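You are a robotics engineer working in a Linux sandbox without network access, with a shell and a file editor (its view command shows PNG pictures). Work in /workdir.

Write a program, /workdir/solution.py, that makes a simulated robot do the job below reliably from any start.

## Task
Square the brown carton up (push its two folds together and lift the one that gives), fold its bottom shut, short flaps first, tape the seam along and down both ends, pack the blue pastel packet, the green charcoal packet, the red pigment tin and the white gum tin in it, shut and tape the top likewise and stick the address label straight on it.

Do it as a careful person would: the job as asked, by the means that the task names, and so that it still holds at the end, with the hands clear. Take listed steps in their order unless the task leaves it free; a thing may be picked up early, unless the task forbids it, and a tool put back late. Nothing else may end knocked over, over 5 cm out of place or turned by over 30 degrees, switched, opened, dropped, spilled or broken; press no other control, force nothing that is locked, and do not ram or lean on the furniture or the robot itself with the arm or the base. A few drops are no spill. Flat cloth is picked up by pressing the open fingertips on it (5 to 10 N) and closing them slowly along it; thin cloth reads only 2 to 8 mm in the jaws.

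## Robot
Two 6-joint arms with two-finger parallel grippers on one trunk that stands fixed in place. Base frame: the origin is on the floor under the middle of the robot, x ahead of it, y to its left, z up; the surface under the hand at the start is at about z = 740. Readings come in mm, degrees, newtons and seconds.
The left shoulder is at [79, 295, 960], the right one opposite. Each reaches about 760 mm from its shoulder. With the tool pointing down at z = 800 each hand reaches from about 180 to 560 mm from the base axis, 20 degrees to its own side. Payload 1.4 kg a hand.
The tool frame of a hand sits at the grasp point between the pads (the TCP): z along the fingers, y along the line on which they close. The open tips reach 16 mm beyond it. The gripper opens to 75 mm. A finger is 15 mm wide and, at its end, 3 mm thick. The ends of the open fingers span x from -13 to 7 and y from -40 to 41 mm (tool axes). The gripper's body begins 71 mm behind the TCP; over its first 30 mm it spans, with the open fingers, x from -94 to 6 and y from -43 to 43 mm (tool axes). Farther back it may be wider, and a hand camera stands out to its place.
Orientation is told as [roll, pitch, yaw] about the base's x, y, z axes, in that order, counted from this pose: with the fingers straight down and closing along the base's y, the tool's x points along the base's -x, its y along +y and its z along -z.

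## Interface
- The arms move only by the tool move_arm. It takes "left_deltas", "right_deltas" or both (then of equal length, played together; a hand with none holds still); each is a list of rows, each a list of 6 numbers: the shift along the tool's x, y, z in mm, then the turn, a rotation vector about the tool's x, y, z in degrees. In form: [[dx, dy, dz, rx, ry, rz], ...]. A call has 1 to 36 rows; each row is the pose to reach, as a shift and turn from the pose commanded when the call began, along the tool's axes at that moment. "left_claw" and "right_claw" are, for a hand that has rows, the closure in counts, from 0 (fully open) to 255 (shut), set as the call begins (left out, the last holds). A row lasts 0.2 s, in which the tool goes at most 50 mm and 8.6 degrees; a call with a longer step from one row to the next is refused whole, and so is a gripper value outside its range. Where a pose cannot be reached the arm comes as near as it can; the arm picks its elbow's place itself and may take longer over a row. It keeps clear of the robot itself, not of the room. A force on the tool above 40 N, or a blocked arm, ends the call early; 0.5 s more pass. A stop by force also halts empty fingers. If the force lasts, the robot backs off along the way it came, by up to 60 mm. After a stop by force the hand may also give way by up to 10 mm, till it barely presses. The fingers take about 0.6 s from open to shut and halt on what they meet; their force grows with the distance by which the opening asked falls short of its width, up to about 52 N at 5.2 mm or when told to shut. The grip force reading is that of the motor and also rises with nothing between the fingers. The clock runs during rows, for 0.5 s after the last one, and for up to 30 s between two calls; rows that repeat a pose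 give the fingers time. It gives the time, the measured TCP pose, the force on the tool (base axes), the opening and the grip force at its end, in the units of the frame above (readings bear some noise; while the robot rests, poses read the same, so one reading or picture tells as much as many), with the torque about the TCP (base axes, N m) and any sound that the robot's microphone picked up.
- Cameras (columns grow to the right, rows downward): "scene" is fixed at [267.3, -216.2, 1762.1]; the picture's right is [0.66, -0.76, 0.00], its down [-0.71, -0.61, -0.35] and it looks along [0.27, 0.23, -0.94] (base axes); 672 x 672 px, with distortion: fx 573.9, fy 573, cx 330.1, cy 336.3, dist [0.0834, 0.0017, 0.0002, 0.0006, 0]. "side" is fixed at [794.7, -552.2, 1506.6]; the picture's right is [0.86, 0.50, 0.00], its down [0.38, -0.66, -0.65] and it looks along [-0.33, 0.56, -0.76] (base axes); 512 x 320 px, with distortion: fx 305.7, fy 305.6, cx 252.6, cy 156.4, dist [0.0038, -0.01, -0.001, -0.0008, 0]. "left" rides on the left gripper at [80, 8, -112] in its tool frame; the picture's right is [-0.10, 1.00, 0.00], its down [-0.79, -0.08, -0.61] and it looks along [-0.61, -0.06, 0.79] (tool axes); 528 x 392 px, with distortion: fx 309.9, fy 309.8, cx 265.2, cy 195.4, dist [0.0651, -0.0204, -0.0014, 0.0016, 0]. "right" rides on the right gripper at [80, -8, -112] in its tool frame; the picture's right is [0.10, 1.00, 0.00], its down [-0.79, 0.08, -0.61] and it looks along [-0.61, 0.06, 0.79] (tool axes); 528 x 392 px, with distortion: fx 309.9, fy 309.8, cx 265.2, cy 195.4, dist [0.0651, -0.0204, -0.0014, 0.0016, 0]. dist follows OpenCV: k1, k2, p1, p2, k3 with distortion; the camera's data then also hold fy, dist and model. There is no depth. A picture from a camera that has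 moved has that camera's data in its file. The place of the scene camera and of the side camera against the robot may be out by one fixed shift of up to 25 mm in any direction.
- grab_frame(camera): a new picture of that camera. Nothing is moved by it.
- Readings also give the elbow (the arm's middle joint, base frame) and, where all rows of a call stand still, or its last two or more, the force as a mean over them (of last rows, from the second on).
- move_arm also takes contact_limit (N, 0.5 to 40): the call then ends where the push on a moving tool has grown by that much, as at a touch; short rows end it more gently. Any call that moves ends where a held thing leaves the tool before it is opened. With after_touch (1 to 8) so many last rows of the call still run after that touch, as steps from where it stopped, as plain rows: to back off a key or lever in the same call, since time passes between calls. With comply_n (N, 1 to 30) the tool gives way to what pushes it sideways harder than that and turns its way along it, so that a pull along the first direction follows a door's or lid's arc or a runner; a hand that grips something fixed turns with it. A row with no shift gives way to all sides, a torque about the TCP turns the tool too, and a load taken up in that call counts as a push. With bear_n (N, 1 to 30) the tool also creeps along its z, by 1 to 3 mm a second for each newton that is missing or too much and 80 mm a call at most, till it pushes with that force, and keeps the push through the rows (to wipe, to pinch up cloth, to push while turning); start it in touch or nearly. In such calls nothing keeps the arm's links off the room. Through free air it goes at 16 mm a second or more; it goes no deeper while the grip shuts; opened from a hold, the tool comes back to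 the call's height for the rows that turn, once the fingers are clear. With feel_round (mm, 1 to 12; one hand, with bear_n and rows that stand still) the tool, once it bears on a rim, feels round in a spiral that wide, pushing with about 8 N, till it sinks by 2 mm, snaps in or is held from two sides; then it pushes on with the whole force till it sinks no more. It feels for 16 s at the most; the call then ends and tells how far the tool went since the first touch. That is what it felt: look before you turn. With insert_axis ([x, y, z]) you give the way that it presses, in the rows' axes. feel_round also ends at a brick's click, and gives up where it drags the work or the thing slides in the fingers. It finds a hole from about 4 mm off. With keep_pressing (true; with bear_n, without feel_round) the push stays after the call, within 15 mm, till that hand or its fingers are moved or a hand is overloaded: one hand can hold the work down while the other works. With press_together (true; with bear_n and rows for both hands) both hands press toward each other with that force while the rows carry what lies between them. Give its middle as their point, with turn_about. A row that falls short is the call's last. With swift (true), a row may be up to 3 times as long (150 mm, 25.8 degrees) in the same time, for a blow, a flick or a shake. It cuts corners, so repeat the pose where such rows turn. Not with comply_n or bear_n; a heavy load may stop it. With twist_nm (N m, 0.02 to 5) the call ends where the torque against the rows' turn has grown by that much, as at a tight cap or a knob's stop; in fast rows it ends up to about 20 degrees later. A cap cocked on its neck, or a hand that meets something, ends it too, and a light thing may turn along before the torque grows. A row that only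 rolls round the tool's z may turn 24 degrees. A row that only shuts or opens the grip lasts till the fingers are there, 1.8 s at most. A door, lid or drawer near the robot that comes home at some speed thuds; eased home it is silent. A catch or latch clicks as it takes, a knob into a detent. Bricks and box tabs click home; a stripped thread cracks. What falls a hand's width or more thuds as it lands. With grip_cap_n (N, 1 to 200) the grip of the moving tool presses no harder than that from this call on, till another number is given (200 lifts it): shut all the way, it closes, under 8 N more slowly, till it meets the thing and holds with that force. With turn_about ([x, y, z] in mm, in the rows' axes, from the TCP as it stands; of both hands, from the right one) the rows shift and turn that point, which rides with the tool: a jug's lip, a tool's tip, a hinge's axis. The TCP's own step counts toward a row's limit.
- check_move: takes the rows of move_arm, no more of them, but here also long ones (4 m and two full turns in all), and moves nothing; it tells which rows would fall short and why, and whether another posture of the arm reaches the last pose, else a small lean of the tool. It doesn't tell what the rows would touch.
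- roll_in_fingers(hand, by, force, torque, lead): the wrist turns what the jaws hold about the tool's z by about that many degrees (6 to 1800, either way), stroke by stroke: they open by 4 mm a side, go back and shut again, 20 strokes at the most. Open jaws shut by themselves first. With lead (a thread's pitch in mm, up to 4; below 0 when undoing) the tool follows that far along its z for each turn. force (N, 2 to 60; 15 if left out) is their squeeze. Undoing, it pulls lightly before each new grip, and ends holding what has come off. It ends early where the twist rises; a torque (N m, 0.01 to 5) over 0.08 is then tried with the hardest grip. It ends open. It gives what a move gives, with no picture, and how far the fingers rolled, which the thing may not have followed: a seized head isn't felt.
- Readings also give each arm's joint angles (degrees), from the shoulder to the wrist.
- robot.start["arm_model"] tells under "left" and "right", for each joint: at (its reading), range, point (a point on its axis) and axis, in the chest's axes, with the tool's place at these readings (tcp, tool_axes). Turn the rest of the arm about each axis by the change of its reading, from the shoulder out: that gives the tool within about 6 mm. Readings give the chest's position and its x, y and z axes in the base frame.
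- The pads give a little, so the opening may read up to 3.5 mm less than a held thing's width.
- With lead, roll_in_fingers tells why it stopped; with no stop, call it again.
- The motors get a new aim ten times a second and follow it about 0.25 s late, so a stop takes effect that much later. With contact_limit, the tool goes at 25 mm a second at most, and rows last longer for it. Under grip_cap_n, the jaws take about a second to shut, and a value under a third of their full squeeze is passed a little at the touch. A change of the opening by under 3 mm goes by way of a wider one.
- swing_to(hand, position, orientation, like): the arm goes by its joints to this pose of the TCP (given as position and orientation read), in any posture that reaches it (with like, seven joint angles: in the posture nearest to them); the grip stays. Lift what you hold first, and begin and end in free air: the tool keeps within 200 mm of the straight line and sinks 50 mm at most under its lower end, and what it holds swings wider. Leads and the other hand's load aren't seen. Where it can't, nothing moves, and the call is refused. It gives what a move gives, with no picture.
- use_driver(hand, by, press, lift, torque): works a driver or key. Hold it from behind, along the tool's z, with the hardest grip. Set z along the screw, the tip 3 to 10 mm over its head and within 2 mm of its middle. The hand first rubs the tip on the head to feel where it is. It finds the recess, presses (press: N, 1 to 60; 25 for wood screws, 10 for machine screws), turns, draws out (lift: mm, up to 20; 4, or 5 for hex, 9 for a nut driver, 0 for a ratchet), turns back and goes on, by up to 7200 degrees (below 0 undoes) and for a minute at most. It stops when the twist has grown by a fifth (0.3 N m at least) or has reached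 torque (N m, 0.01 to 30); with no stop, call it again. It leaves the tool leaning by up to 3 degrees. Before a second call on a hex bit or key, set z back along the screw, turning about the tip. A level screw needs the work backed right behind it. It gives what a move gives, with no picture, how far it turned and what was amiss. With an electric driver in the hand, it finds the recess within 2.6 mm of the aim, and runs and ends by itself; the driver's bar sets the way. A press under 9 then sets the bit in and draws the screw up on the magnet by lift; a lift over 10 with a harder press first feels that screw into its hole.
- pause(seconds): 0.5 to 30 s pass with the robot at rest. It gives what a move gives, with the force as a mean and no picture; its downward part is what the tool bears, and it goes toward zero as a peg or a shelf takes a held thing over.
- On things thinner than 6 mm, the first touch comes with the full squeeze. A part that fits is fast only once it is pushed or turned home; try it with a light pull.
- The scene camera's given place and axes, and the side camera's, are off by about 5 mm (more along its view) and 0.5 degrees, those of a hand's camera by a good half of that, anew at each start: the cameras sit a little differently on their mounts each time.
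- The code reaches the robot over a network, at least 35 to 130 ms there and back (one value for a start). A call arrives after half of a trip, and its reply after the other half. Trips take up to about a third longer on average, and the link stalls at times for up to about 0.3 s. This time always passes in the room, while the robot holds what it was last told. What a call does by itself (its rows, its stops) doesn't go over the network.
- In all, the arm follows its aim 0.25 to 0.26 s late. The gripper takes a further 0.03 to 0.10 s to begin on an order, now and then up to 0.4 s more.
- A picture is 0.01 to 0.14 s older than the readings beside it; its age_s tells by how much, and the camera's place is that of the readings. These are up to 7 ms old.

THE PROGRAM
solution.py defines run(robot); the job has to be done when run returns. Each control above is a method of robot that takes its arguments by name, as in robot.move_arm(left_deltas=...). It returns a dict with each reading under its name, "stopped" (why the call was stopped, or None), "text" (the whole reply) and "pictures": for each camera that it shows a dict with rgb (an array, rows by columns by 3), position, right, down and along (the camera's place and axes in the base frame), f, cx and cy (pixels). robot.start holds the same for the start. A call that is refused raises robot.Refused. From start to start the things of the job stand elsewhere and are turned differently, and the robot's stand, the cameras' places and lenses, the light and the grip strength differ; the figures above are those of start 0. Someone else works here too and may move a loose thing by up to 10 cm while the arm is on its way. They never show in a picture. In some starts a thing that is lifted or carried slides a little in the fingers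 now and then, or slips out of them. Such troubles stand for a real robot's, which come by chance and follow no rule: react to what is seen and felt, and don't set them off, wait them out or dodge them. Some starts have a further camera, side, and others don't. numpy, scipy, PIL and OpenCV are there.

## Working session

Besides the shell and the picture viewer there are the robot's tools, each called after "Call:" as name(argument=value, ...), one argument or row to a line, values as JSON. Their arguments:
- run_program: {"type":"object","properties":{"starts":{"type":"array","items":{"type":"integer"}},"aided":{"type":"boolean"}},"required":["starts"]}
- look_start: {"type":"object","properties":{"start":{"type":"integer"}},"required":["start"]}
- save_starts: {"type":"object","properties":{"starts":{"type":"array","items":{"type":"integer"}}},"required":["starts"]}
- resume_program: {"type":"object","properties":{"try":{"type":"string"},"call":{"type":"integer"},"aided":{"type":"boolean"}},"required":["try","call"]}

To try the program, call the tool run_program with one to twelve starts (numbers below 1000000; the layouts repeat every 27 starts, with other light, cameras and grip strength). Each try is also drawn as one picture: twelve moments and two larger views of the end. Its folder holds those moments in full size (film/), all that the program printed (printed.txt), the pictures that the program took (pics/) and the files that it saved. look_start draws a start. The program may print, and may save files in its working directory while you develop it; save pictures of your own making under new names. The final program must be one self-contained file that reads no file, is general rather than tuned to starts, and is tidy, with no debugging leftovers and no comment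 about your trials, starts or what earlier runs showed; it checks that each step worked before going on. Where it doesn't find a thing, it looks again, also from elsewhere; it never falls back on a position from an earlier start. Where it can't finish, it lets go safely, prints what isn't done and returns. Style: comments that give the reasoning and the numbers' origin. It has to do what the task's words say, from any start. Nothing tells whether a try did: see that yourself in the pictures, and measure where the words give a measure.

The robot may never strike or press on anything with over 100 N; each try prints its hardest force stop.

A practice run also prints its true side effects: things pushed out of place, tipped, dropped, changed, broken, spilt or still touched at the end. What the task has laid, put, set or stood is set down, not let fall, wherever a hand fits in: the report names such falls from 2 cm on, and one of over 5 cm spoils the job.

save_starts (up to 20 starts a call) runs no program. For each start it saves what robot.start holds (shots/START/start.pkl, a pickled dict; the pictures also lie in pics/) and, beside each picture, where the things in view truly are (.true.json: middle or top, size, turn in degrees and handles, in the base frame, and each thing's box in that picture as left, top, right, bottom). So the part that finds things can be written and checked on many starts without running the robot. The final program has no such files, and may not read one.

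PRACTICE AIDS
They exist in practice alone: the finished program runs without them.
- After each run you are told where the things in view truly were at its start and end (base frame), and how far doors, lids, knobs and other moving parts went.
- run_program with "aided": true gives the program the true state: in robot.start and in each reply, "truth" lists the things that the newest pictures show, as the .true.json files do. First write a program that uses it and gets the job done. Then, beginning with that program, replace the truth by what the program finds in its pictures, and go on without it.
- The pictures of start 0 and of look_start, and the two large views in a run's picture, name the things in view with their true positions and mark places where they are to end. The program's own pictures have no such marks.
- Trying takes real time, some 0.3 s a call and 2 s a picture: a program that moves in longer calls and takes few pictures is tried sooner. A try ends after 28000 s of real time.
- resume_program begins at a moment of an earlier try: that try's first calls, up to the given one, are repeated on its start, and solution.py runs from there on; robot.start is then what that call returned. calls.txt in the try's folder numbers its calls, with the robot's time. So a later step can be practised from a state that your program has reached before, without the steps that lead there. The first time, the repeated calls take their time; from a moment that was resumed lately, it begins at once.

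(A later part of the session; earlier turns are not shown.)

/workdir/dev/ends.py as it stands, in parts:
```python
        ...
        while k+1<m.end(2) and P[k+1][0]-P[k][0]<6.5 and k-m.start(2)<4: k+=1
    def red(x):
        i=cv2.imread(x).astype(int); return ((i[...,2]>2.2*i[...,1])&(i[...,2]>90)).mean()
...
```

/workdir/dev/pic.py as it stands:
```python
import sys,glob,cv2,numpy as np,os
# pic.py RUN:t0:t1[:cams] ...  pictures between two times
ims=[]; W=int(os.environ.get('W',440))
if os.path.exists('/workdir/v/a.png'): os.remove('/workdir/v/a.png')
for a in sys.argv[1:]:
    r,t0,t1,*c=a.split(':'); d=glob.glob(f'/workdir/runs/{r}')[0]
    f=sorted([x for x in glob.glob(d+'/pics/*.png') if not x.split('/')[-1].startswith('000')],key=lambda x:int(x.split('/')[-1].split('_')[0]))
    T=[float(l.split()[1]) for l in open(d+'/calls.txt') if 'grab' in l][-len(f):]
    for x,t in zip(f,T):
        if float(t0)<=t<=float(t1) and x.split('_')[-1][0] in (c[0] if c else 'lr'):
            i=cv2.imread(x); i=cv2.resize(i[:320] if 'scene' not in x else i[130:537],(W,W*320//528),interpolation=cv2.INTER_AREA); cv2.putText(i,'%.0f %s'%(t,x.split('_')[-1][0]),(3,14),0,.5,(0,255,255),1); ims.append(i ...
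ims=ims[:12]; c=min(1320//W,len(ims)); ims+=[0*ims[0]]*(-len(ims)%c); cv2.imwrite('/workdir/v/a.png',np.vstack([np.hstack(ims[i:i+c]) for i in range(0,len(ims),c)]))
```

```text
truly, at the start (base frame, mm): blue pastel packet middle [464.0, 185.0, 752.0], turned -95.0 degrees; brown carton inside top [460.0, -115.0, 828.0], turned -90.0 degrees; green charcoal packet middle [363.0, 136.0, 751.0], turned -60.0 degrees; red pigment tin middle [548.0, 47.0, 761.0], turned -84.0 degrees; white gum tin middle [572.0, 182.0, 758.0], turned 19.0 degrees; address label middle [670.0, 105.0, 815.0], turned -90.0 degrees; brown carton left bottom flap middle [415.0, -80.0, 749.0], turned to 0.0 degrees (shut 90.0, open 0.0); brown carton front bottom flap middle [411.0, -115.0, 742.0], turned to 0.0 degrees (shut 90.0, open 0.0); brown carton back bottom flap middle [411.0, -285.0, 752.0], turned to 0.0 degrees (shut 90.0, open 0.0); brown carton left wall middle [505.0, -80.0, 749.0], turned to 2.0 degrees (shut 90.0, open 0.0); brown carton right bottom flap middle [415.0, -320.0, 745.0], turned to -0.0 degrees (shut 90.0, open 0.0); brown carton back wall middle [505.0, -285.0, 752.0], turned to 178.0 degrees (shut 90.0, open 0.0); brown carton right wall middle [505.0, -320.0, 745.0], turned to 2.0 degrees (shut 90.0, open 0.0); brown carton left top flap middle [595.0, -80.0, 749.0], turned to 0.0 degrees (shut 90.0, open 0.0); brown carton front top flap middle [599.0, -115.0, 742.0], turned to 0.0 degrees (shut 90.0, open 0.0); brown carton back top flap middle [599.0, -285.0, 752.0], turned to 0.0 degrees (shut 90.0, open 0.0)
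truly, at the end (base frame, mm): blue pastel packet middle [521.0, -137.0, 758.0], turned 141.0 degrees; brown carton inside top [484.0, -154.0, 748.0], turned -41.0 degrees; green charcoal packet middle [476.0, -188.0, 758.0], turned -39.0 degrees; red pigment tin middle [509.0, -128.0, 790.0], turned -124.0 degrees; white gum tin middle [466.0, -186.0, 787.0], turned -20.0 degrees; address label middle [462.0, -181.0, 845.0], turned -130.0 degrees; red tape gun middle [524.0, -541.0, 769.0], turned 9.0 degrees
truly, parts that move: brown carton left bottom flap turns from 90 (shut) to 0 (open) degrees: 0 at the start, 0 to 163 on the way, 89.7 at the end; brown carton front bottom flap turns from 90 (shut) to 0 (open) degrees: 0 at the start, -4 to 90.5 on the way, 90 at the end; brown carton back bottom flap turns from 90 (shut) to 0 (open) degrees: 0 at the start, -22.6 to 90.5 on the way, 90 at the end; brown carton left wall turns from 90 (shut) to 0 (open) degrees: 2 at the start, 2 to 135 on the way, 87.7 at the end; brown carton right bottom flap turns from 90 (shut) to 0 (open) degrees: -0 at the start, -0 to 164.3 on the way, 89.7 at the end; brown carton back wall turns from 90 (shut) to 0 (open) degrees: 178 at the start, 45 to 178 on the way, 92.3 at the end; brown carton right wall turns from 90 (shut) to 0 (open) degrees: 2 at the start, 2 to 135 on the way, 87.7 at the end; brown carton left top flap turns from 90 (shut) to 0 (open) degrees: 0 at the start, 0 to 160 on the way, 96.5 at the end
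the green packet was no longer in its place; trying again

start 1028: the program ran to its end; ended at 1347 s after 701 calls; force stops 0; side effects: none; picture: runs/096_start1028/film.png
truly, at the start (base frame, mm): brown carton middle [508.0, -55.0, 742.0], turned -80.0 degrees; blue pastel packet middle [513.0, 327.0, 752.0], turned -171.0 degrees; brown carton inside top [464.0, -62.0, 828.0], turned -80.0 degrees; green charcoal packet middle [446.0, 189.0, 751.0], turned 68.0 degrees; red pigment tin middle [552.0, 238.0, 761.0], turned -94.0 degrees; white gum tin middle [530.0, 159.0, 758.0], turned 63.0 degrees; address label middle [641.0, 187.0, 815.0], turned -104.0 degrees; brown carton left bottom flap middle [413.0, -35.0, 749.0], turned to 0.0 degrees (shut 90.0, open 0.0); brown carton front bottom flap middle [415.0, -71.0, 742.0], turned to 0.0 degrees (shut 90.0, open 0.0); brown carton back bottom flap middle [444.0, -238.0, 752.0], turned to 0.0 degrees (shut 90.0, open 0.0); brown carton left wall middle [502.0, -20.0, 749.0], turned to 2.0 degrees (shut 90.0, open 0.0); brown carton right bottom flap middle [454.0, -272.0, 745.0], turned to -0.0 degrees (shut 90.0, open 0.0); brown carton back wall middle [537.0, -222.0, 752.0], turned to 178.0 degrees (shut 90.0, open 0.0); brown carton left top flap middle [591.0, -5.0, 749.0], turned to 0.0 degrees (shut 90.0, open 0.0); brown carton front top flap middle [600.0, -39.0, 742.0], turned to 0.0 degrees (shut 90.0, open 0.0); brown carton back top flap middle [629.0, -206.0, 752.0], turned to 0.0 degrees (shut 90.0, open 0.0)
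truly, at the end (base frame, mm): brown carton middle [536.0, 0.0, 792.0], turned -43.0 degrees; blue pastel packet middle [509.0, -46.0, 759.0], turned 138.0 degrees; brown carton inside top [477.0, -63.0, 748.0], turned -43.0 degrees; green charcoal packet middle [464.0, -94.0, 758.0], turned -42.0 degrees; red pigment tin middle [497.0, -42.0, 792.0], turned -138.0 degrees; white gum tin middle [457.0, -91.0, 787.0], turned 22.0 degrees; address label middle [452.0, -93.0, 845.0], turned -132.0 degrees; red tape gun middle [528.0, -438.0, 769.0], turned 9.0 degrees
truly, parts that move: brown carton left bottom flap turns from 90 (shut) to 0 (open) degrees: 0 at the start, 0 to 167.1 on the way, 89.7 at the end; brown carton front bottom flap turns from 90 (shut) to 0 (open) degrees: 0 at the start, -8.4 to 90.5 on the way, 90 at the end; brown carton back bottom flap turns from 90 (shut) to 0 (open) degrees: 0 at the start, -22.1 to 90.5 on the way, 90 at the end; brown carton left wall turns from 90 (shut) to 0 (open) degrees: 2 at the start, 2 to 135 on the way, 87.8 at the end; brown carton right bottom flap turns from 90 (shut) to 0 (open) degrees: -0 at the start, -0 to 165.1 on the way, 89.7 at the end; brown carton back wall turns from 90 (shut) to 0 (open) degrees: 178 at the start, 45 to 178 on the way, 92.2 at the end; brown carton left top flap turns from 90 (shut) to 0 (open) degrees: 0 at the start, 0 to 164.8 on the way, 99.3 at the end; brown carton front top flap turns from 90 (shut) to 0 (open) degrees: 0 at the start, -6.4 to 90.5 on the way, 90.1 at the end

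start 1029: the program ran to its end; ended at 1405 s after 701 calls; force stops 1, the hardest at 40 N; side effects: none; picture: runs/096_start1029/film.png
truly, at the start (base frame, mm): brown carton middle [459.0, -98.0, 742.0], turned -93.0 degrees; blue pastel packet middle [471.0, 99.0, 752.0], turned 3.0 degrees; brown carton inside top [415.0, -96.0, 828.0], turned -93.0 degrees; green charcoal packet middle [336.0, 248.0, 751.0], turned -19.0 degrees; red pigment tin middle [568.0, 267.0, 761.0], turned 103.0 degrees; white gum tin middle [444.0, 240.0, 758.0], turned 175.0 degrees; address label middle [620.0, 155.0, 815.0], turned -90.0 degrees; brown carton front bottom flap middle [365.0, -94.0, 742.0], turned to 0.0 degrees (shut 90.0, open 0.0); brown carton left bottom flap middle [371.0, -59.0, 749.0], turned to 0.0 degrees (shut 90.0, open 0.0); brown carton back bottom flap middle [357.0, -263.0, 752.0], turned to 0.0 degrees (shut 90.0, open 0.0); brown carton left wall middle [461.0, -63.0, 749.0], turned to 2.0 degrees (shut 90.0, open 0.0); brown carton right bottom flap middle [359.0, -298.0, 745.0], turned to -0.0 degrees (shut 90.0, open 0.0); brown carton back wall middle [451.0, -268.0, 752.0], turned to 178.0 degrees (shut 90.0, open 0.0); brown carton right wall middle [449.0, -303.0, 745.0], turned to 2.0 degrees (shut 90.0, open 0.0); brown carton left top flap middle [551.0, -67.0, 749.0], turned to 0.0 degrees (shut 90.0, open 0.0); brown carton front top flap middle [553.0, -103.0, 742.0], turned to 0.0 degrees (shut 90.0, open 0.0)
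truly, at the end (base frame, mm): brown carton middle [527.0, -45.0, 792.0], turned -40.0 degrees; blue pastel packet middle [505.0, -98.0, 758.0], turned -39.0 degrees; brown carton inside top [472.0, -111.0, 748.0], turned -40.0 degrees; green charcoal packet middle [474.0, -144.0, 757.0], turned -40.0 degrees; red pigment tin middle [497.0, -89.0, 790.0], turned 61.0 degrees; white gum tin middle [455.0, -139.0, 785.0], turned 133.0 degrees; address label middle [451.0, -140.0, 845.0], turned -129.0 degrees; red tape gun middle [480.0, -488.0, 769.0], turned 10.0 degrees
truly, parts that move: brown carton front bottom flap turns from 90 (shut) to 0 (open) degrees: 0 at the start, -8.1 to 90.5 on the way, 90 at the end; brown carton left bottom flap turns from 90 (shut) to 0 (open) degrees: 0 at the start, 0 to 163.6 on the way, 92.4 at the end; brown carton back bottom flap turns from 90 (shut) to 0 (open) degrees: 0 at the start, -23.6 to 90.5 on the way, 90 at the end; brown carton left wall turns from 90 (shut) to 0 (open) degrees: 2 at the start, 2 to 135 on the way, 88.1 at the end; brown carton right bottom flap turns from 90 (shut) to 0 (open) degrees: -0 at the start, -0 to 165.3 on the way, 89.7 at the end; brown carton back wall turns from 90 (shut) to 0 (open) degrees: 178 at the start, 45 to 178 on the way, 91.9 at the end; brown carton right wall turns from 90 (shut) to 0 (open) degrees: 2 at the start, 2 to 135 on the way, 88.1 at the end; brown carton left top flap turns from 90 (shut) to 0 (open) degrees: 0 at the start, 0 to 172 on the way, 103.3 at the end
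a move was stopped: stopped in row 4 (left hand): the force on the tool passed its limit at 40 N (the readings are from after the stop); the commanded pose is now the measured one; trying again

start 1030: the program ran to its end; ended at 1394 s after 721 calls; force stops 0; side effects: none; picture: runs/096_start1030/film.png
truly, at the start (base frame, mm): brown carton middle [355.0, -145.0, 742.0], turned -89.0 degrees; blue pastel packet middle [486.0, 71.0, 752.0], turned -93.0 degrees; brown carton inside top [310.0, -146.0, 828.0], turned -89.0 degrees; green charcoal packet middle [288.0, 132.0, 751.0], turned 124.0 degrees; red pigment tin middle [557.0, -44.0, 761.0], turned 37.0 degrees; white gum tin middle [394.0, 92.0, 758.0], turned -105.0 degrees; address label middle [606.0, 139.0, 815.0], turned -104.0 degrees; brown carton left bottom flap middle [264.0, -111.0, 749.0], turned to 0.0 degrees (shut 90.0, open 0.0); brown carton left wall middle [354.0, -110.0, 749.0], turned to 2.0 degrees (shut 90.0, open 0.0); brown carton front bottom flap middle [261.0, -147.0, 742.0], turned to 0.0 degrees (shut 90.0, open 0.0); brown carton left top flap middle [444.0, -108.0, 749.0], turned to 0.0 degrees (shut 90.0, open 0.0); brown carton front top flap middle [449.0, -143.0, 742.0], turned to 0.0 degrees (shut 90.0, open 0.0); brown carton back bottom flap middle [265.0, -316.0, 752.0], turned to 0.0 degrees (shut 90.0, open 0.0); brown carton back wall middle [359.0, -314.0, 752.0], turned to 178.0 degrees (shut 90.0, open 0.0); brown carton back top flap middle [452.0, -312.0, 752.0], turned to 0.0 degrees (shut 90.0, open 0.0)
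truly, at the end (base frame, mm): brown carton middle [508.0, -14.0, 792.0], turned -38.0 degrees; blue pastel packet middle [485.0, -69.0, 758.0], turned -36.0 degrees; brown carton inside top [454.0, -82.0, 748.0], turned -38.0 degrees; green charcoal packet middle [444.0, -115.0, 758.0], turned 142.0 degrees; red pigment tin middle [479.0, -57.0, 790.0], turned -2.0 degrees; white gum tin middle [433.0, -110.0, 787.0], turned -146.0 degrees; address label middle [433.0, -110.0, 845.0], turned -127.0 degrees; red tape gun middle [425.0, -535.0, 769.0], turned 10.0 degrees
truly, parts that move: brown carton left bottom flap turns from 90 (shut) to 0 (open) degrees: 0 at the start, 0 to 166.4 on the way, 89.7 at the end; brown carton left wall turns from 90 (shut) to 0 (open) degrees: 2 at the start, 2 to 135 on the way, 87.7 at the end; brown carton front bottom flap turns from 90 (shut) to 0 (open) degrees: 0 at the start, -3 to 90.4 on the way, 90 at the end; brown carton left top flap turns from 90 (shut) to 0 (open) degrees: 0 at the start, 0 to 162.4 on the way, 98 at the end; brown carton front top flap turns from 90 (shut) to 0 (open) degrees: 0 at the start, -4.7 to 90.5 on the way, 90.2 at the end; brown carton back bottom flap turns from 90 (shut) to 0 (open) degrees: 0 at the start, -35.4 to 90.5 on the way, 90 at the end; brown carton back wall turns from 90 (shut) to 0 (open) degrees: 178 at the start, 45 to 178 on the way, 92.3 at the end; brown carton back top flap turns from 90 (shut) to 0 (open) degrees: 0 at the start, -9 to 90.5 on the way, 90 at the end

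start 1031: the program ran to its end; ended at 1379 s after 705 calls; force stops 0; side effects: none; picture: runs/096_start1031/film.png
truly, at the start (base frame, mm): brown carton middle [515.0, -101.0, 742.0], turned -89.0 degrees; blue pastel packet middle [484.0, 115.0, 752.0], turned 65.0 degrees; brown carton inside top [470.0, -102.0, 828.0], turned -89.0 degrees; green charcoal packet middle [400.0, 133.0, 751.0], turned 95.0 degrees; red pigment tin middle [655.0, 101.0, 761.0], turned -96.0 degrees; white gum tin middle [640.0, 170.0, 758.0], turned -20.0 degrees; address label middle [763.0, 154.0, 815.0], turned -55.0 degrees; brown carton front bottom flap middle [421.0, -102.0, 742.0], turned to 0.0 degrees (shut 90.0, open 0.0); brown carton back bottom flap middle [423.0, -272.0, 752.0], turned to 0.0 degrees (shut 90.0, open 0.0); brown carton left bottom flap middle [425.0, -67.0, 749.0], turned to 0.0 degrees (shut 90.0, open 0.0); brown carton right bottom flap middle [427.0, -307.0, 745.0], turned to -0.0 degrees (shut 90.0, open 0.0); brown carton back wall middle [517.0, -271.0, 752.0], turned to 178.0 degrees (shut 90.0, open 0.0); brown carton left wall middle [515.0, -66.0, 749.0], turned to 2.0 degrees (shut 90.0, open 0.0); brown carton right wall middle [517.0, -306.0, 745.0], turned to 2.0 degrees (shut 90.0, open 0.0); brown carton front top flap middle [609.0, -100.0, 742.0], turned to 0.0 degrees (shut 90.0, open 0.0); brown carton left top flap middle [604.0, -65.0, 749.0], turned to 0.0 degrees (shut 90.0, open 0.0)
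truly, at the end (base frame, mm): brown carton middle [537.0, -77.0, 792.0], turned -41.0 degrees; blue pastel packet middle [506.0, -125.0, 759.0], turned -41.0 degrees; brown carton inside top [479.0, -142.0, 748.0], turned -41.0 degrees; green charcoal packet middle [457.0, -170.0, 758.0], turned 139.0 degrees; red pigment tin middle [507.0, -124.0, 792.0], turned -9.0 degrees; white gum tin middle [459.0, -171.0, 787.0], turned -61.0 degrees; address label middle [456.0, -172.0, 845.0], turned -131.0 degrees
truly, parts that move: brown carton front bottom flap turns from 90 (shut) to 0 (open) degrees: 0 at the start, -2 to 90.5 on the way, 90 at the end; brown carton back bottom flap turns from 90 (shut) to 0 (open) degrees: 0 at the start, -21.4 to 90.5 on the way, 90 at the end; brown carton left bottom flap turns from 90 (shut) to 0 (open) degrees: 0 at the start, 0 to 168.2 on the way, 89.7 at the end; brown carton right bottom flap turns from 90 (shut) to 0 (open) degrees: -0 at the start, -0 to 163.1 on the way, 89.7 at the end; brown carton back wall turns from 90 (shut) to 0 (open) degrees: 178 at the start, 45 to 178 on the way, 92.3 at the end; brown carton left wall turns from 90 (shut) to 0 (open) degrees: 2 at the start, 2 to 135 on the way, 87.7 at the end; brown carton right wall turns from 90 (shut) to 0 (open) degrees: 2 at the start, 2 to 135 on the way, 87.7 at the end; brown carton front top flap turns from 90 (shut) to 0 (open) degrees: 0 at the start, -6.6 to 90.5 on the way, 90.3 at the end

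start 1032: the program ran to its end; ended at 1416 s after 697 calls; force stops 0; side effects: none; picture: runs/096_start1032/film.png
truly, at the start (base frame, mm): brown carton middle [455.0, -65.0, 742.0], turned -90.0 degrees; blue pastel packet middle [427.0, 185.0, 752.0], turned 106.0 degrees; brown carton inside top [410.0, -65.0, 828.0], turned -90.0 degrees; green charcoal packet middle [335.0, 150.0, 751.0], turned -94.0 degrees; red pigment tin middle [531.0, 276.0, 761.0], turned -90.0 degrees; white gum tin middle [603.0, 266.0, 758.0], turned -108.0 degrees; address label middle [620.0, 155.0, 815.0], turned -90.0 degrees; brown carton left bottom flap middle [365.0, -30.0, 749.0], turned to 0.0 degrees (shut 90.0, open 0.0); brown carton front bottom flap middle [361.0, -65.0, 742.0], turned to 0.0 degrees (shut 90.0, open 0.0); brown carton left wall middle [455.0, -30.0, 749.0], turned to 2.0 degrees (shut 90.0, open 0.0); brown carton back bottom flap middle [361.0, -235.0, 752.0], turned to 0.0 degrees (shut 90.0, open 0.0); brown carton right bottom flap middle [365.0, -270.0, 745.0], turned to -0.0 degrees (shut 90.0, open 0.0); brown carton back wall middle [455.0, -235.0, 752.0], turned to 178.0 degrees (shut 90.0, open 0.0); brown carton left top flap middle [545.0, -30.0, 749.0], turned to 0.0 degrees (shut 90.0, open 0.0); brown carton front top flap middle [549.0, -65.0, 742.0], turned to 0.0 degrees (shut 90.0, open 0.0); brown carton right wall middle [455.0, -270.0, 745.0], turned to 2.0 degrees (shut 90.0, open 0.0)
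truly, at the end (base frame, mm): brown carton middle [520.0, -44.0, 792.0], turned -41.0 degrees; blue pastel packet middle [497.0, -97.0, 758.0], turned 141.0 degrees; brown carton inside top [463.0, -110.0, 748.0], turned -41.0 degrees; green charcoal packet middle [454.0, -144.0, 758.0], turned -39.0 degrees; red pigment tin middle [485.0, -83.0, 790.0], turned -132.0 degrees; white gum tin middle [446.0, -142.0, 787.0], turned -149.0 degrees; address label middle [443.0, -139.0, 845.0], turned -130.0 degrees; red tape gun middle [472.0, -484.0, 769.0], turned 9.0 degrees
truly, parts that move: brown carton left bottom flap turns from 90 (shut) to 0 (open) degrees: 0 at the start, 0 to 163.1 on the way, 89.7 at the end; brown carton front bottom flap turns from 90 (shut) to 0 (open) degrees: 0 at the start, -6.8 to 90.5 on the way, 90 at the end; brown carton left wall turns from 90 (shut) to 0 (open) degrees: 2 at the start, 2 to 135 on the way, 87.7 at the end; brown carton back bottom flap turns from 90 (shut) to 0 (open) degrees: 0 at the start, -23.7 to 90.5 on the way, 90 at the end; brown carton right bottom flap turns from 90 (shut) to 0 (open) degrees: -0 at the start, -0 to 167.7 on the way, 89.7 at the end; brown carton back wall turns from 90 (shut) to 0 (open) degrees: 178 at the start, 45 to 178 on the way, 92.3 at the end; brown carton left top flap turns from 90 (shut) to 0 (open) degrees: 0 at the start, 0 to 162 on the way, 97.9 at the end; brown carton front top flap turns from 90 (shut) to 0 (open) degrees: 0 at the start, -8.4 to 90.5 on the way, 90.2 at the end
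the blue packet was no longer in its place; trying again

start 1033: the program ran to its end; ended at 1476 s after 742 calls; force stops 0; side effects: none; picture: runs/096_start1033/film.png
truly, at the start (base frame, mm): brown carton middle [405.0, -65.0, 742.0], turned -90.0 degrees; blue pastel packet middle [365.0, 145.0, 752.0], turned -87.0 degrees; brown carton inside top [360.0, -65.0, 828.0], turned -90.0 degrees; green charcoal packet middle [285.0, 150.0, 751.0], turned -94.0 degrees; red pigment tin middle [587.0, 13.0, 761.0], turned -66.0 degrees; white gum tin middle [331.0, 257.0, 758.0], turned -75.0 degrees; address label middle [570.0, 155.0, 815.0], turned -90.0 degrees; brown carton front bottom flap middle [311.0, -65.0, 742.0], turned to 0.0 degrees (shut 90.0, open 0.0); brown carton left bottom flap middle [315.0, -30.0, 749.0], turned to 0.0 degrees (shut 90.0, open 0.0); brown carton left wall middle [405.0, -30.0, 749.0], turned to 2.0 degrees (shut 90.0, open 0.0); brown carton back bottom flap middle [311.0, -235.0, 752.0], turned to 0.0 degrees (shut 90.0, open 0.0); brown carton back wall middle [405.0, -235.0, 752.0], turned to 178.0 degrees (shut 90.0, open 0.0); brown carton left top flap middle [495.0, -30.0, 749.0], turned to 0.0 degrees (shut 90.0, open 0.0); brown carton front top flap middle [499.0, -65.0, 742.0], turned to 0.0 degrees (shut 90.0, open 0.0); brown carton back top flap middle [499.0, -235.0, 752.0], turned to 0.0 degrees (shut 90.0, open 0.0); label feeder middle [596.0, 155.0, 777.0], turned -90.0 degrees
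truly, at the end (base frame, mm): brown carton middle [553.0, -49.0, 792.0], turned -52.0 degrees; blue pastel packet middle [522.0, -94.0, 758.0], turned -49.0 degrees; brown carton inside top [485.0, -103.0, 748.0], turned -52.0 degrees; green charcoal packet middle [479.0, -130.0, 758.0], turned -52.0 degrees; red pigment tin middle [512.0, -83.0, 790.0], turned -171.0 degrees; white gum tin middle [468.0, -128.0, 787.0], turned -131.0 degrees; address label middle [455.0, -126.0, 845.0], turned -141.0 degrees; red tape gun middle [424.0, -485.0, 769.0], turned 9.0 degrees
truly, parts that move: brown carton front bottom flap turns from 90 (shut) to 0 (open) degrees: 0 at the start, -6.6 to 90.5 on the way, 90 at the end; brown carton left bottom flap turns from 90 (shut) to 0 (open) degrees: 0 at the start, 0 to 164.2 on the way, 89.7 at the end; brown carton left wall turns from 90 (shut) to 0 (open) degrees: 2 at the start, 2 to 135 on the way, 87.7 at the end; brown carton back bottom flap turns from 90 (shut) to 0 (open) degrees: 0 at the start, -22.5 to 90.5 on the way, 90 at the end; brown carton back wall turns from 90 (shut) to 0 (open) degrees: 178 at the start, 45 to 178 on the way, 92.3 at the end; brown carton left top flap turns from 90 (shut) to 0 (open) degrees: 0 at the start, 0 to 163 on the way, 98.3 at the end; brown carton front top flap turns from 90 (shut) to 0 (open) degrees: 0 at the start, -6.8 to 90.5 on the way, 89.9 at the end; brown carton back top flap turns from 90 (shut) to 0 (open) degrees: 0 at the start, -7 to 90.5 on the way, 90.2 at the end
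the red tin is not in the fingers; trying again
the blue packet was no longer in its place; trying again

start 1034: the program ran to its end; ended at 1419 s after 747 calls; force stops 0; side effects: none; picture: runs/096_start1034/film.png
truly, at the start (base frame, mm): brown carton middle [446.0, -180.0, 742.0], turned -78.0 degrees; blue pastel packet middle [469.0, 41.0, 752.0], turned -90.0 degrees; brown carton inside top [403.0, -189.0, 828.0], turned -78.0 degrees; green charcoal packet middle [380.0, 20.0, 751.0], turned 56.0 degrees; red pigment tin middle [734.0, -86.0, 761.0], turned -86.0 degrees; white gum tin middle [549.0, 23.0, 758.0], turned 138.0 degrees; address label middle [659.0, 73.0, 815.0], turned -120.0 degrees; brown carton left bottom flap middle [351.0, -165.0, 749.0], turned to 0.0 degrees (shut 90.0, open 0.0); brown carton front bottom flap middle [355.0, -200.0, 742.0], turned to 0.0 degrees (shut 90.0, open 0.0); brown carton left wall middle [439.0, -146.0, 749.0], turned to 2.0 degrees (shut 90.0, open 0.0); brown carton back bottom flap middle [391.0, -366.0, 752.0], turned to 0.0 degrees (shut 90.0, open 0.0); brown carton back wall middle [483.0, -346.0, 752.0], turned to 178.0 degrees (shut 90.0, open 0.0); brown carton left top flap middle [527.0, -126.0, 749.0], turned to 0.0 degrees (shut 90.0, open 0.0); brown carton right bottom flap middle [402.0, -399.0, 745.0], turned to -0.0 degrees (shut 90.0, open 0.0); brown carton front top flap middle [538.0, -160.0, 742.0], turned to 0.0 degrees (shut 90.0, open 0.0); brown carton right wall middle [490.0, -380.0, 745.0], turned to 2.0 degrees (shut 90.0, open 0.0)
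truly, at the end (base frame, mm): brown carton middle [502.0, -20.0, 792.0], turned -35.0 degrees; blue pastel packet middle [489.0, -75.0, 758.0], turned 148.0 degrees; brown carton inside top [452.0, -91.0, 748.0], turned -35.0 degrees; green charcoal packet middle [448.0, -122.0, 758.0], turned -35.0 degrees; red pigment tin middle [471.0, -61.0, 790.0], turned -120.0 degrees; white gum tin middle [439.0, -122.0, 787.0], turned 106.0 degrees; address label middle [435.0, -122.0, 845.0], turned -124.0 degrees; red tape gun middle [524.0, -586.0, 769.0], turned 10.0 degrees
truly, parts that move: brown carton left bottom flap turns from 90 (shut) to 0 (open) degrees: 0 at the start, 0 to 161.6 on the way, 89.7 at the end; brown carton front bottom flap turns from 90 (shut) to 0 (open) degrees: 0 at the start, -8.1 to 90.5 on the way, 90 at the end; brown carton left wall turns from 90 (shut) to 0 (open) degrees: 2 at the start, 2 to 135 on the way, 88.7 at the end; brown carton back bottom flap turns from 90 (shut) to 0 (open) degrees: 0 at the start, -29.6 to 90.5 on the way, 90 at the end; brown carton back wall turns from 90 (shut) to 0 (open) degrees: 178 at the start, 45 to 178 on the way, 91.3 at the end; brown carton left top flap turns from 90 (shut) to 0 (open) degrees: 0 at the start, 0 to 172 on the way, 103.5 at the end; brown carton right bottom flap turns from 90 (shut) to 0 (open) degrees: -0 at the start, -0 to 165.8 on the way, 89.7 at the end; brown carton front top flap turns from 90 (shut) to 0 (open) degrees: 0 at the start, -4.1 to 90.3 on the way, 90 at the end

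start 1035: the program ran to its end; ended at 1400 s after 708 calls; force stops 0; side effects: none; picture: runs/096_start1035/film.png
truly, at the start (base frame, mm): brown carton middle [407.0, -191.0, 742.0], turned -63.0 degrees; blue pastel packet middle [366.0, 185.0, 752.0], turned -74.0 degrees; brown carton inside top [367.0, -211.0, 828.0], turned -63.0 degrees; green charcoal packet middle [365.0, 54.0, 751.0], turned -69.0 degrees; red pigment tin middle [585.0, 180.0, 761.0], turned -159.0 degrees; white gum tin middle [510.0, 24.0, 758.0], turned 119.0 degrees; address label middle [685.0, 26.0, 815.0], turned -98.0 degrees; brown carton left bottom flap middle [311.0, -200.0, 749.0], turned to 0.0 degrees (shut 90.0, open 0.0); brown carton front bottom flap middle [323.0, -233.0, 742.0], turned to 0.0 degrees (shut 90.0, open 0.0); brown carton left wall middle [391.0, -159.0, 749.0], turned to 2.0 degrees (shut 90.0, open 0.0); brown carton back bottom flap middle [400.0, -385.0, 752.0], turned to 0.0 degrees (shut 90.0, open 0.0); brown carton left top flap middle [472.0, -119.0, 749.0], turned to 0.0 degrees (shut 90.0, open 0.0); brown carton front top flap middle [491.0, -148.0, 742.0], turned to 0.0 degrees (shut 90.0, open 0.0); brown carton back wall middle [484.0, -342.0, 752.0], turned to 178.0 degrees (shut 90.0, open 0.0); brown carton back top flap middle [567.0, -300.0, 752.0], turned to 0.0 degrees (shut 90.0, open 0.0); brown carton right top flap middle [580.0, -333.0, 745.0], turned to -0.0 degrees (shut 90.0, open 0.0)
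truly, at the end (base frame, mm): brown carton middle [486.0, -137.0, 792.0], turned -50.0 degrees; blue pastel packet middle [455.0, -184.0, 758.0], turned -47.0 degrees; brown carton inside top [420.0, -193.0, 748.0], turned -50.0 degrees; red pigment tin middle [448.0, -174.0, 790.0], turned 154.0 degrees; white gum tin middle [395.0, -221.0, 787.0], turned 70.0 degrees; address label middle [394.0, -218.0, 845.0], turned -139.0 degrees; red tape gun middle [470.0, -594.0, 769.0], turned 9.0 degrees; brown carton back top flap middle [391.0, -226.0, 843.0], turned to 90.2 degrees (shut 90.0, open 0.0); brown carton back wall middle [358.0, -254.0, 792.0], turned to 92.3 degrees (shut 90.0, open 0.0)
truly, parts that move: brown carton left bottom flap turns from 90 (shut) to 0 (open) degrees: 0 at the start, 0 to 164.8 on the way, 89.7 at the end; brown carton front bottom flap turns from 90 (shut) to 0 (open) degrees: 0 at the start, -5.6 to 90.5 on the way, 90 at the end; brown carton left wall turns from 90 (shut) to 0 (open) degrees: 2 at the start, 2 to 135 on the way, 87.7 at the end; brown carton back bottom flap turns from 90 (shut) to 0 (open) degrees: 0 at the start, -22.8 to 90.5 on the way, 90 at the end; brown carton left top flap turns from 90 (shut) to 0 (open) degrees: 0 at the start, 0 to 167 on the way, 100.9 at the end; brown carton front top flap turns from 90 (shut) to 0 (open) degrees: 0 at the start, -8.7 to 90.5 on the way, 90.2 at the end; brown carton back wall turns from 90 (shut) to 0 (open) degrees: 178 at the start, 45 to 178 on the way, 92.3 at the end; brown carton back top flap turns from 90 (shut) to 0 (open) degrees: 0 at the start, -8 to 90.5 on the way, 90.2 at the end
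```

```bash
cd /workdir; cat > dev/fin.py <<'E'
import sys,glob,cv2,numpy as np
# fin.py RUN : crop of the carton in each last film frame
ims=[]
for d in sorted(glob.glob(f'/workdir/runs/{sys.argv[1]}*')):
    i=cv2.imread(sorted(glob.glob(d+'/film/*.png'))[-1]); h=cv2.cvtColor(cv2.GaussianBlur(i,(0,0),1),cv2.COLOR_BGR2HSV).astype(int)
    H,W=i.shape[:2]
    m=((h[...,0]>8)&(h[...,0]<20)&(h[...,1]>185)&(h[...,2]>90)).astype('f4'); y,x=np.unravel_index(cv2.GaussianBlur(m,(0,0),18).argmax(),m.shape)
    r=int(W*.13); x=np.clip(x,r,W-r); y=np.clip(y,r*3//4,H-r*3//4)
    c=cv2.resize(i[y-r*3//4:y+r*3//4,x-r:x+r],(330,248),interpolation=cv2.INTER_CUBIC); cv2.putText(c,d[-4:],(3,14),0,.5,(0,0,255),2); ims.append(c)
print(i.shape)
c=4; ims+=[0*ims[0]]*(-len(ims)%c); cv2.imwrite('/workdir/v/b.png',np.vstack([np.hstack(ims[i:i+c]) for i in range(0,len(ims),c)]))
E
python dev/fin.py 096; python dev/ends.py 096 r
```

```text
(400, 640, 3)
```

View /workdir/v/b.png

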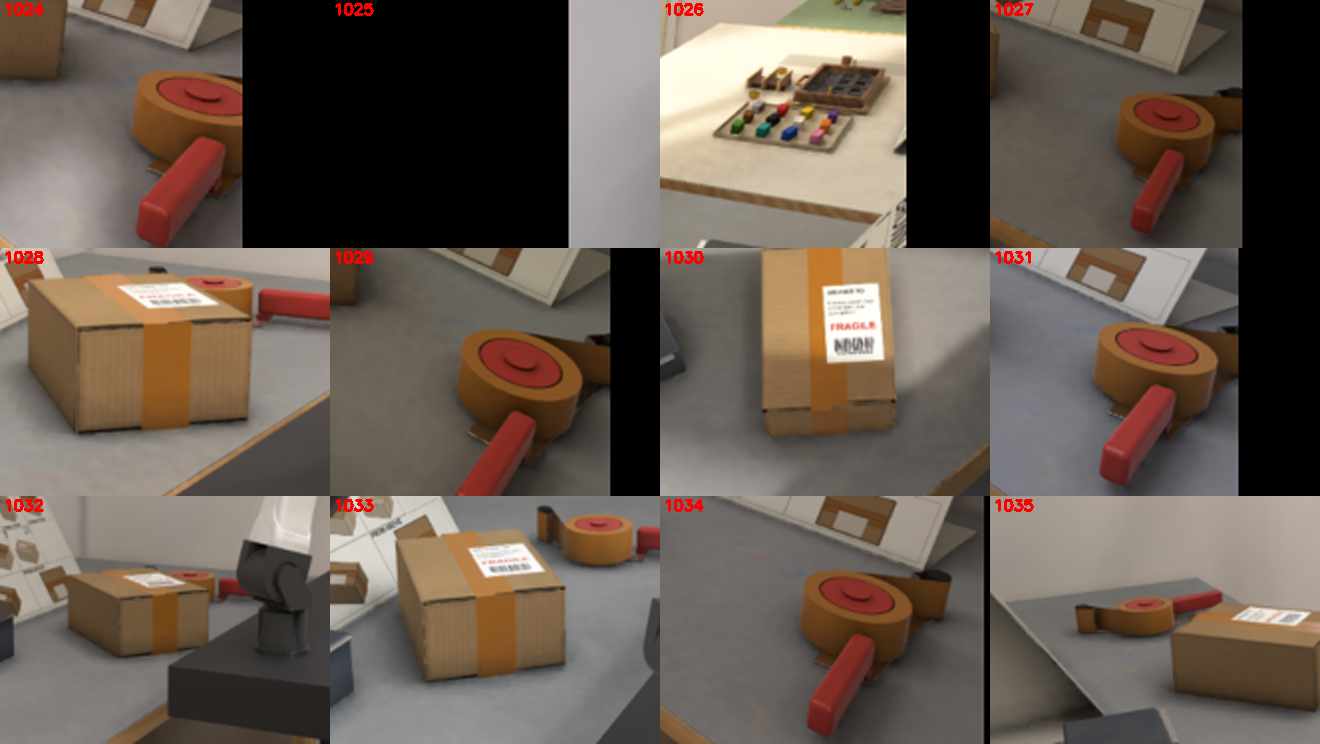

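View /workdir/v/a.png

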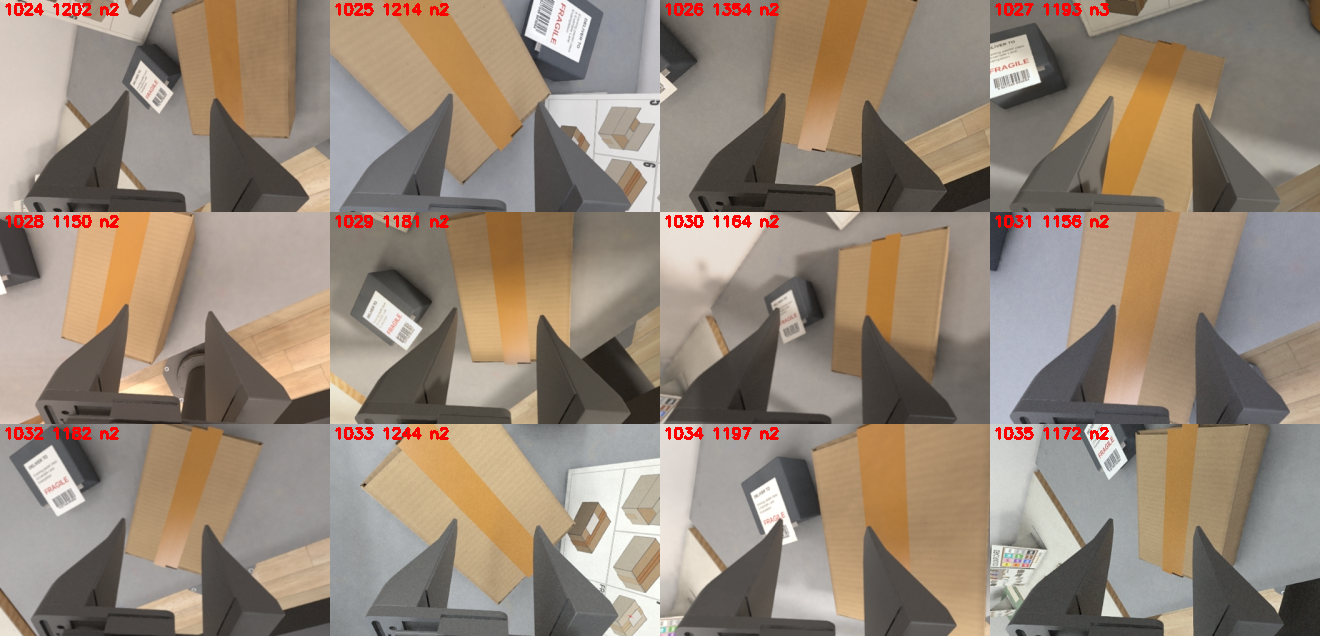

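```bash
cd /workdir; sed -e "s/^    def red(x):/    k=m.start(1 if cam=='l' else 2)\n    def red(x):/" -e "/while red/d" dev/ends.py > dev/ends1.py; python dev/ends1.py 096 l; cp v/a.png v/b.png; python dev/ends1.py 096 r
```

```text
(no output)
```

View /workdir/v/b.png

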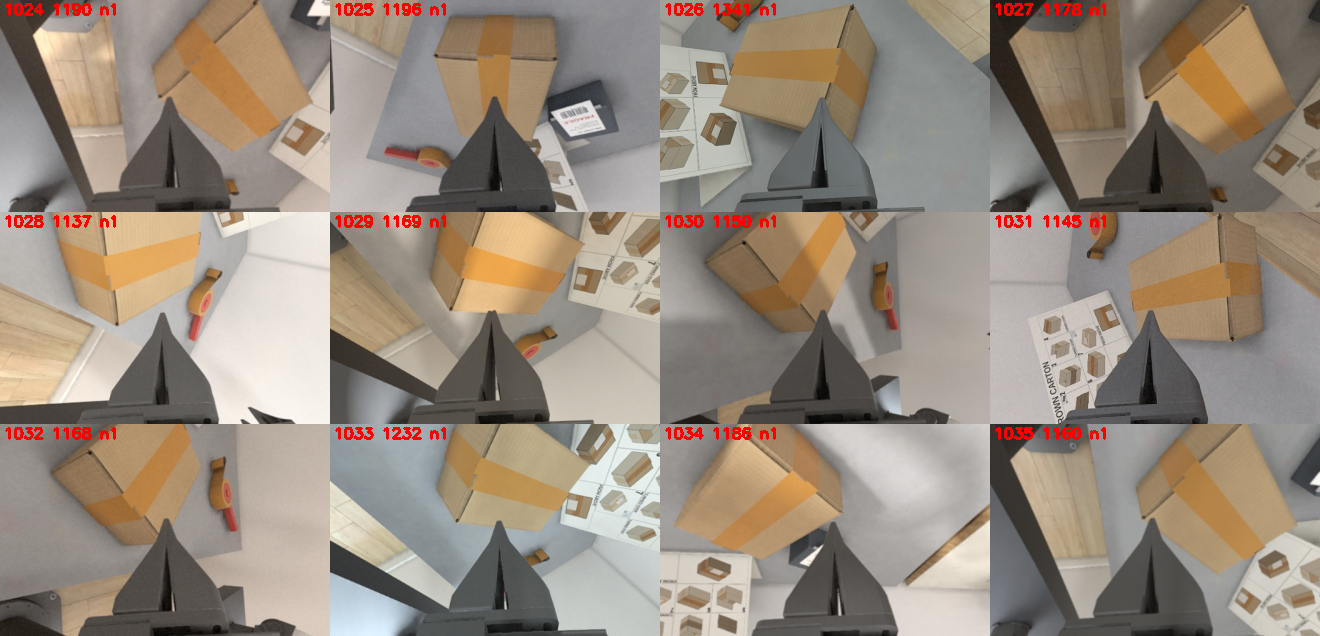

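View /workdir/v/a.png

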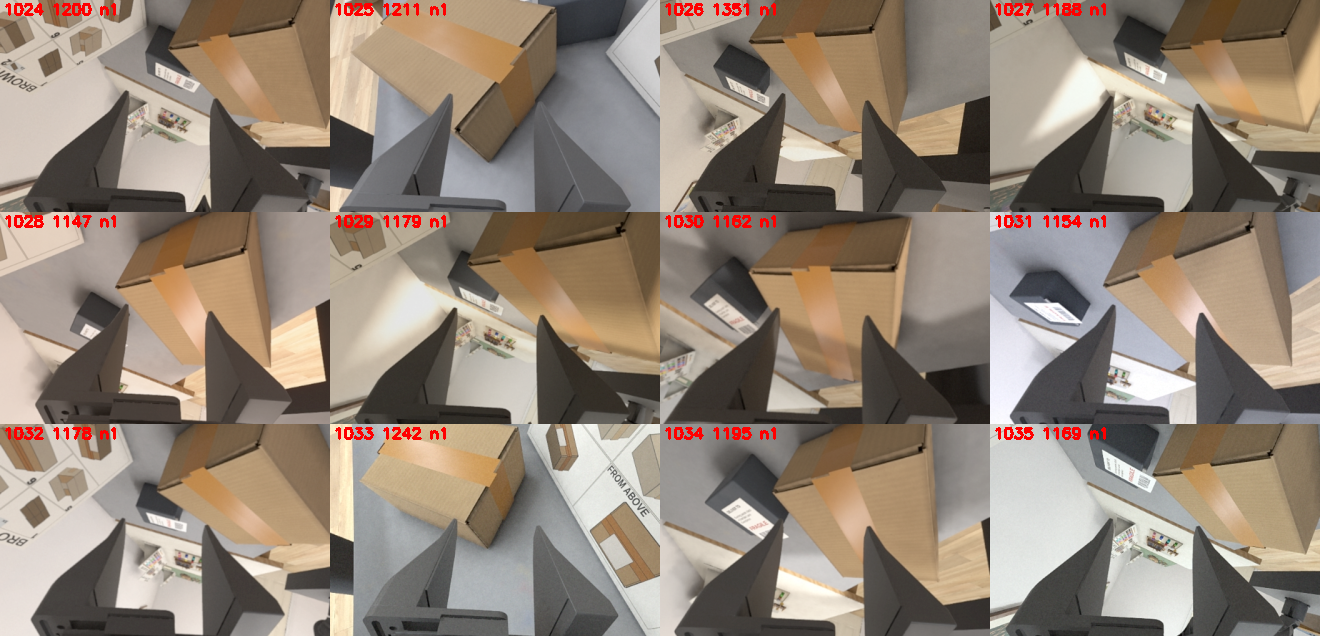

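```bash
cd /workdir; python dev/ends1.py 096 r 0; cp v/a.png v/b.png; grep check runs/096_start1026/calls.txt; t=$(grep check runs/096_start1026/calls.txt | awk '{print $2}' | tail -2 | head -1 | cut -d. -f1); W=330 python dev/pic.py 096_start1026:$((t+30)):$((t+100))
```

```text
286 581.7 s check_move
367 737.9 s check_move
675 1295.1 s check_move
```

View /workdir/v/b.png

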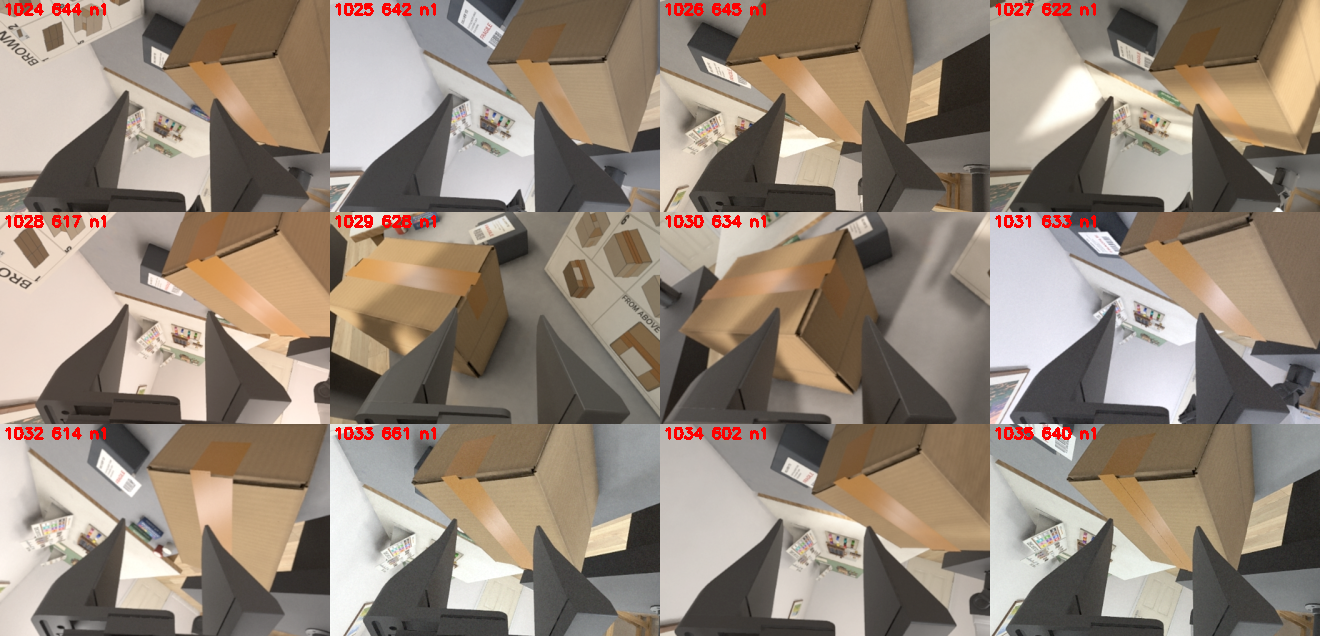

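View /workdir/v/a.png

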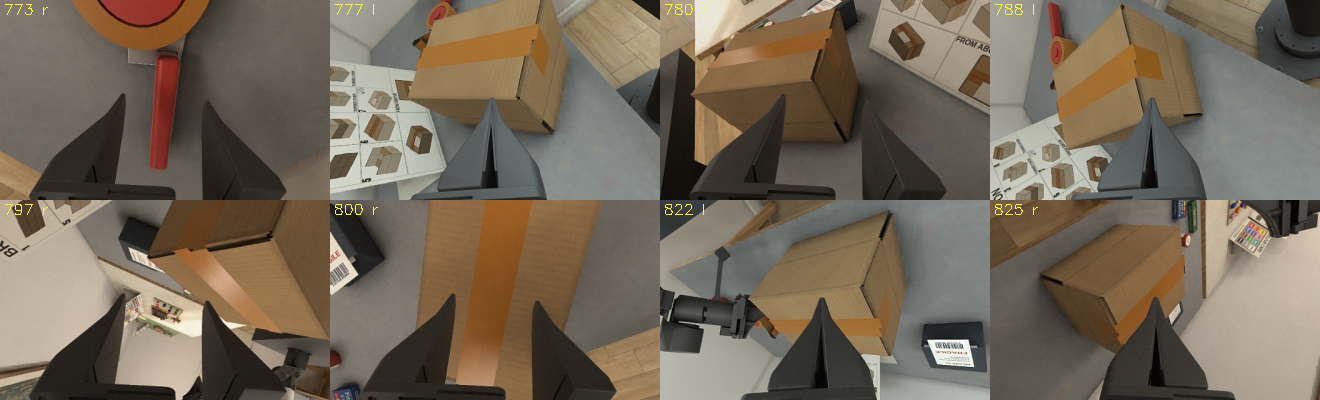

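```bash
cd /workdir; W=440 python dev/pic.py 096_start1026:644:665:r; cp v/a.png v/b.png; ls runs/096_start1026 runs/096_start1033/film; grep -n "swing" runs/096_start1026/calls.txt runs/096_start1029/calls.txt runs/096_start1033/calls.txt| head; python - <<'E'
import glob,cv2,numpy as np
ims=[]
for d in sorted(glob.glob('/workdir/runs/096*')):
    f=sorted([x for x in glob.glob(d+'/pics/*.png') if not x.split('/')[-1].startswith('000')],key=lambda x:int(x.split('/')[-1].split('_')[0]))
    i=cv2.resize(cv2.imread(f[-1])[:340],(330,212),interpolation=cv2.INTER_AREA); cv2.putText(i,d[-4:],(3,14),0,.5,(0,0,255),2); ims.append(i)
cv2.imwrite('/workdir/v/a.png',np.vstack([np.hstack(ims[i:i+4]) for i in range(0,12,4)]))
E
```

```text
runs/096_start1026:
calls.txt
film
film.png
pics
printed.txt
solution.py

runs/096_start1033/film:
00_0s.png
01_49s.png
02_123s.png
03_178s.png
04_248s.png
05_350s.png
06_536s.png
07_738s.png
08_958s.png
09_1132s.png
10_1326s.png
11_1476s.png
runs/096_start1026/calls.txt:120:120 223.5 s swing_to
runs/096_start1026/calls.txt:121:121 224.3 s swing_to
runs/096_start1029/calls.txt:104:104 203.1 s swing_to
runs/096_start1029/calls.txt:105:105 203.9 s swing_to
runs/096_start1033/calls.txt:98:98 194.6 s swing_to
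runs/096_start1033/calls.txt:100:100 196.8 s swing_to
```

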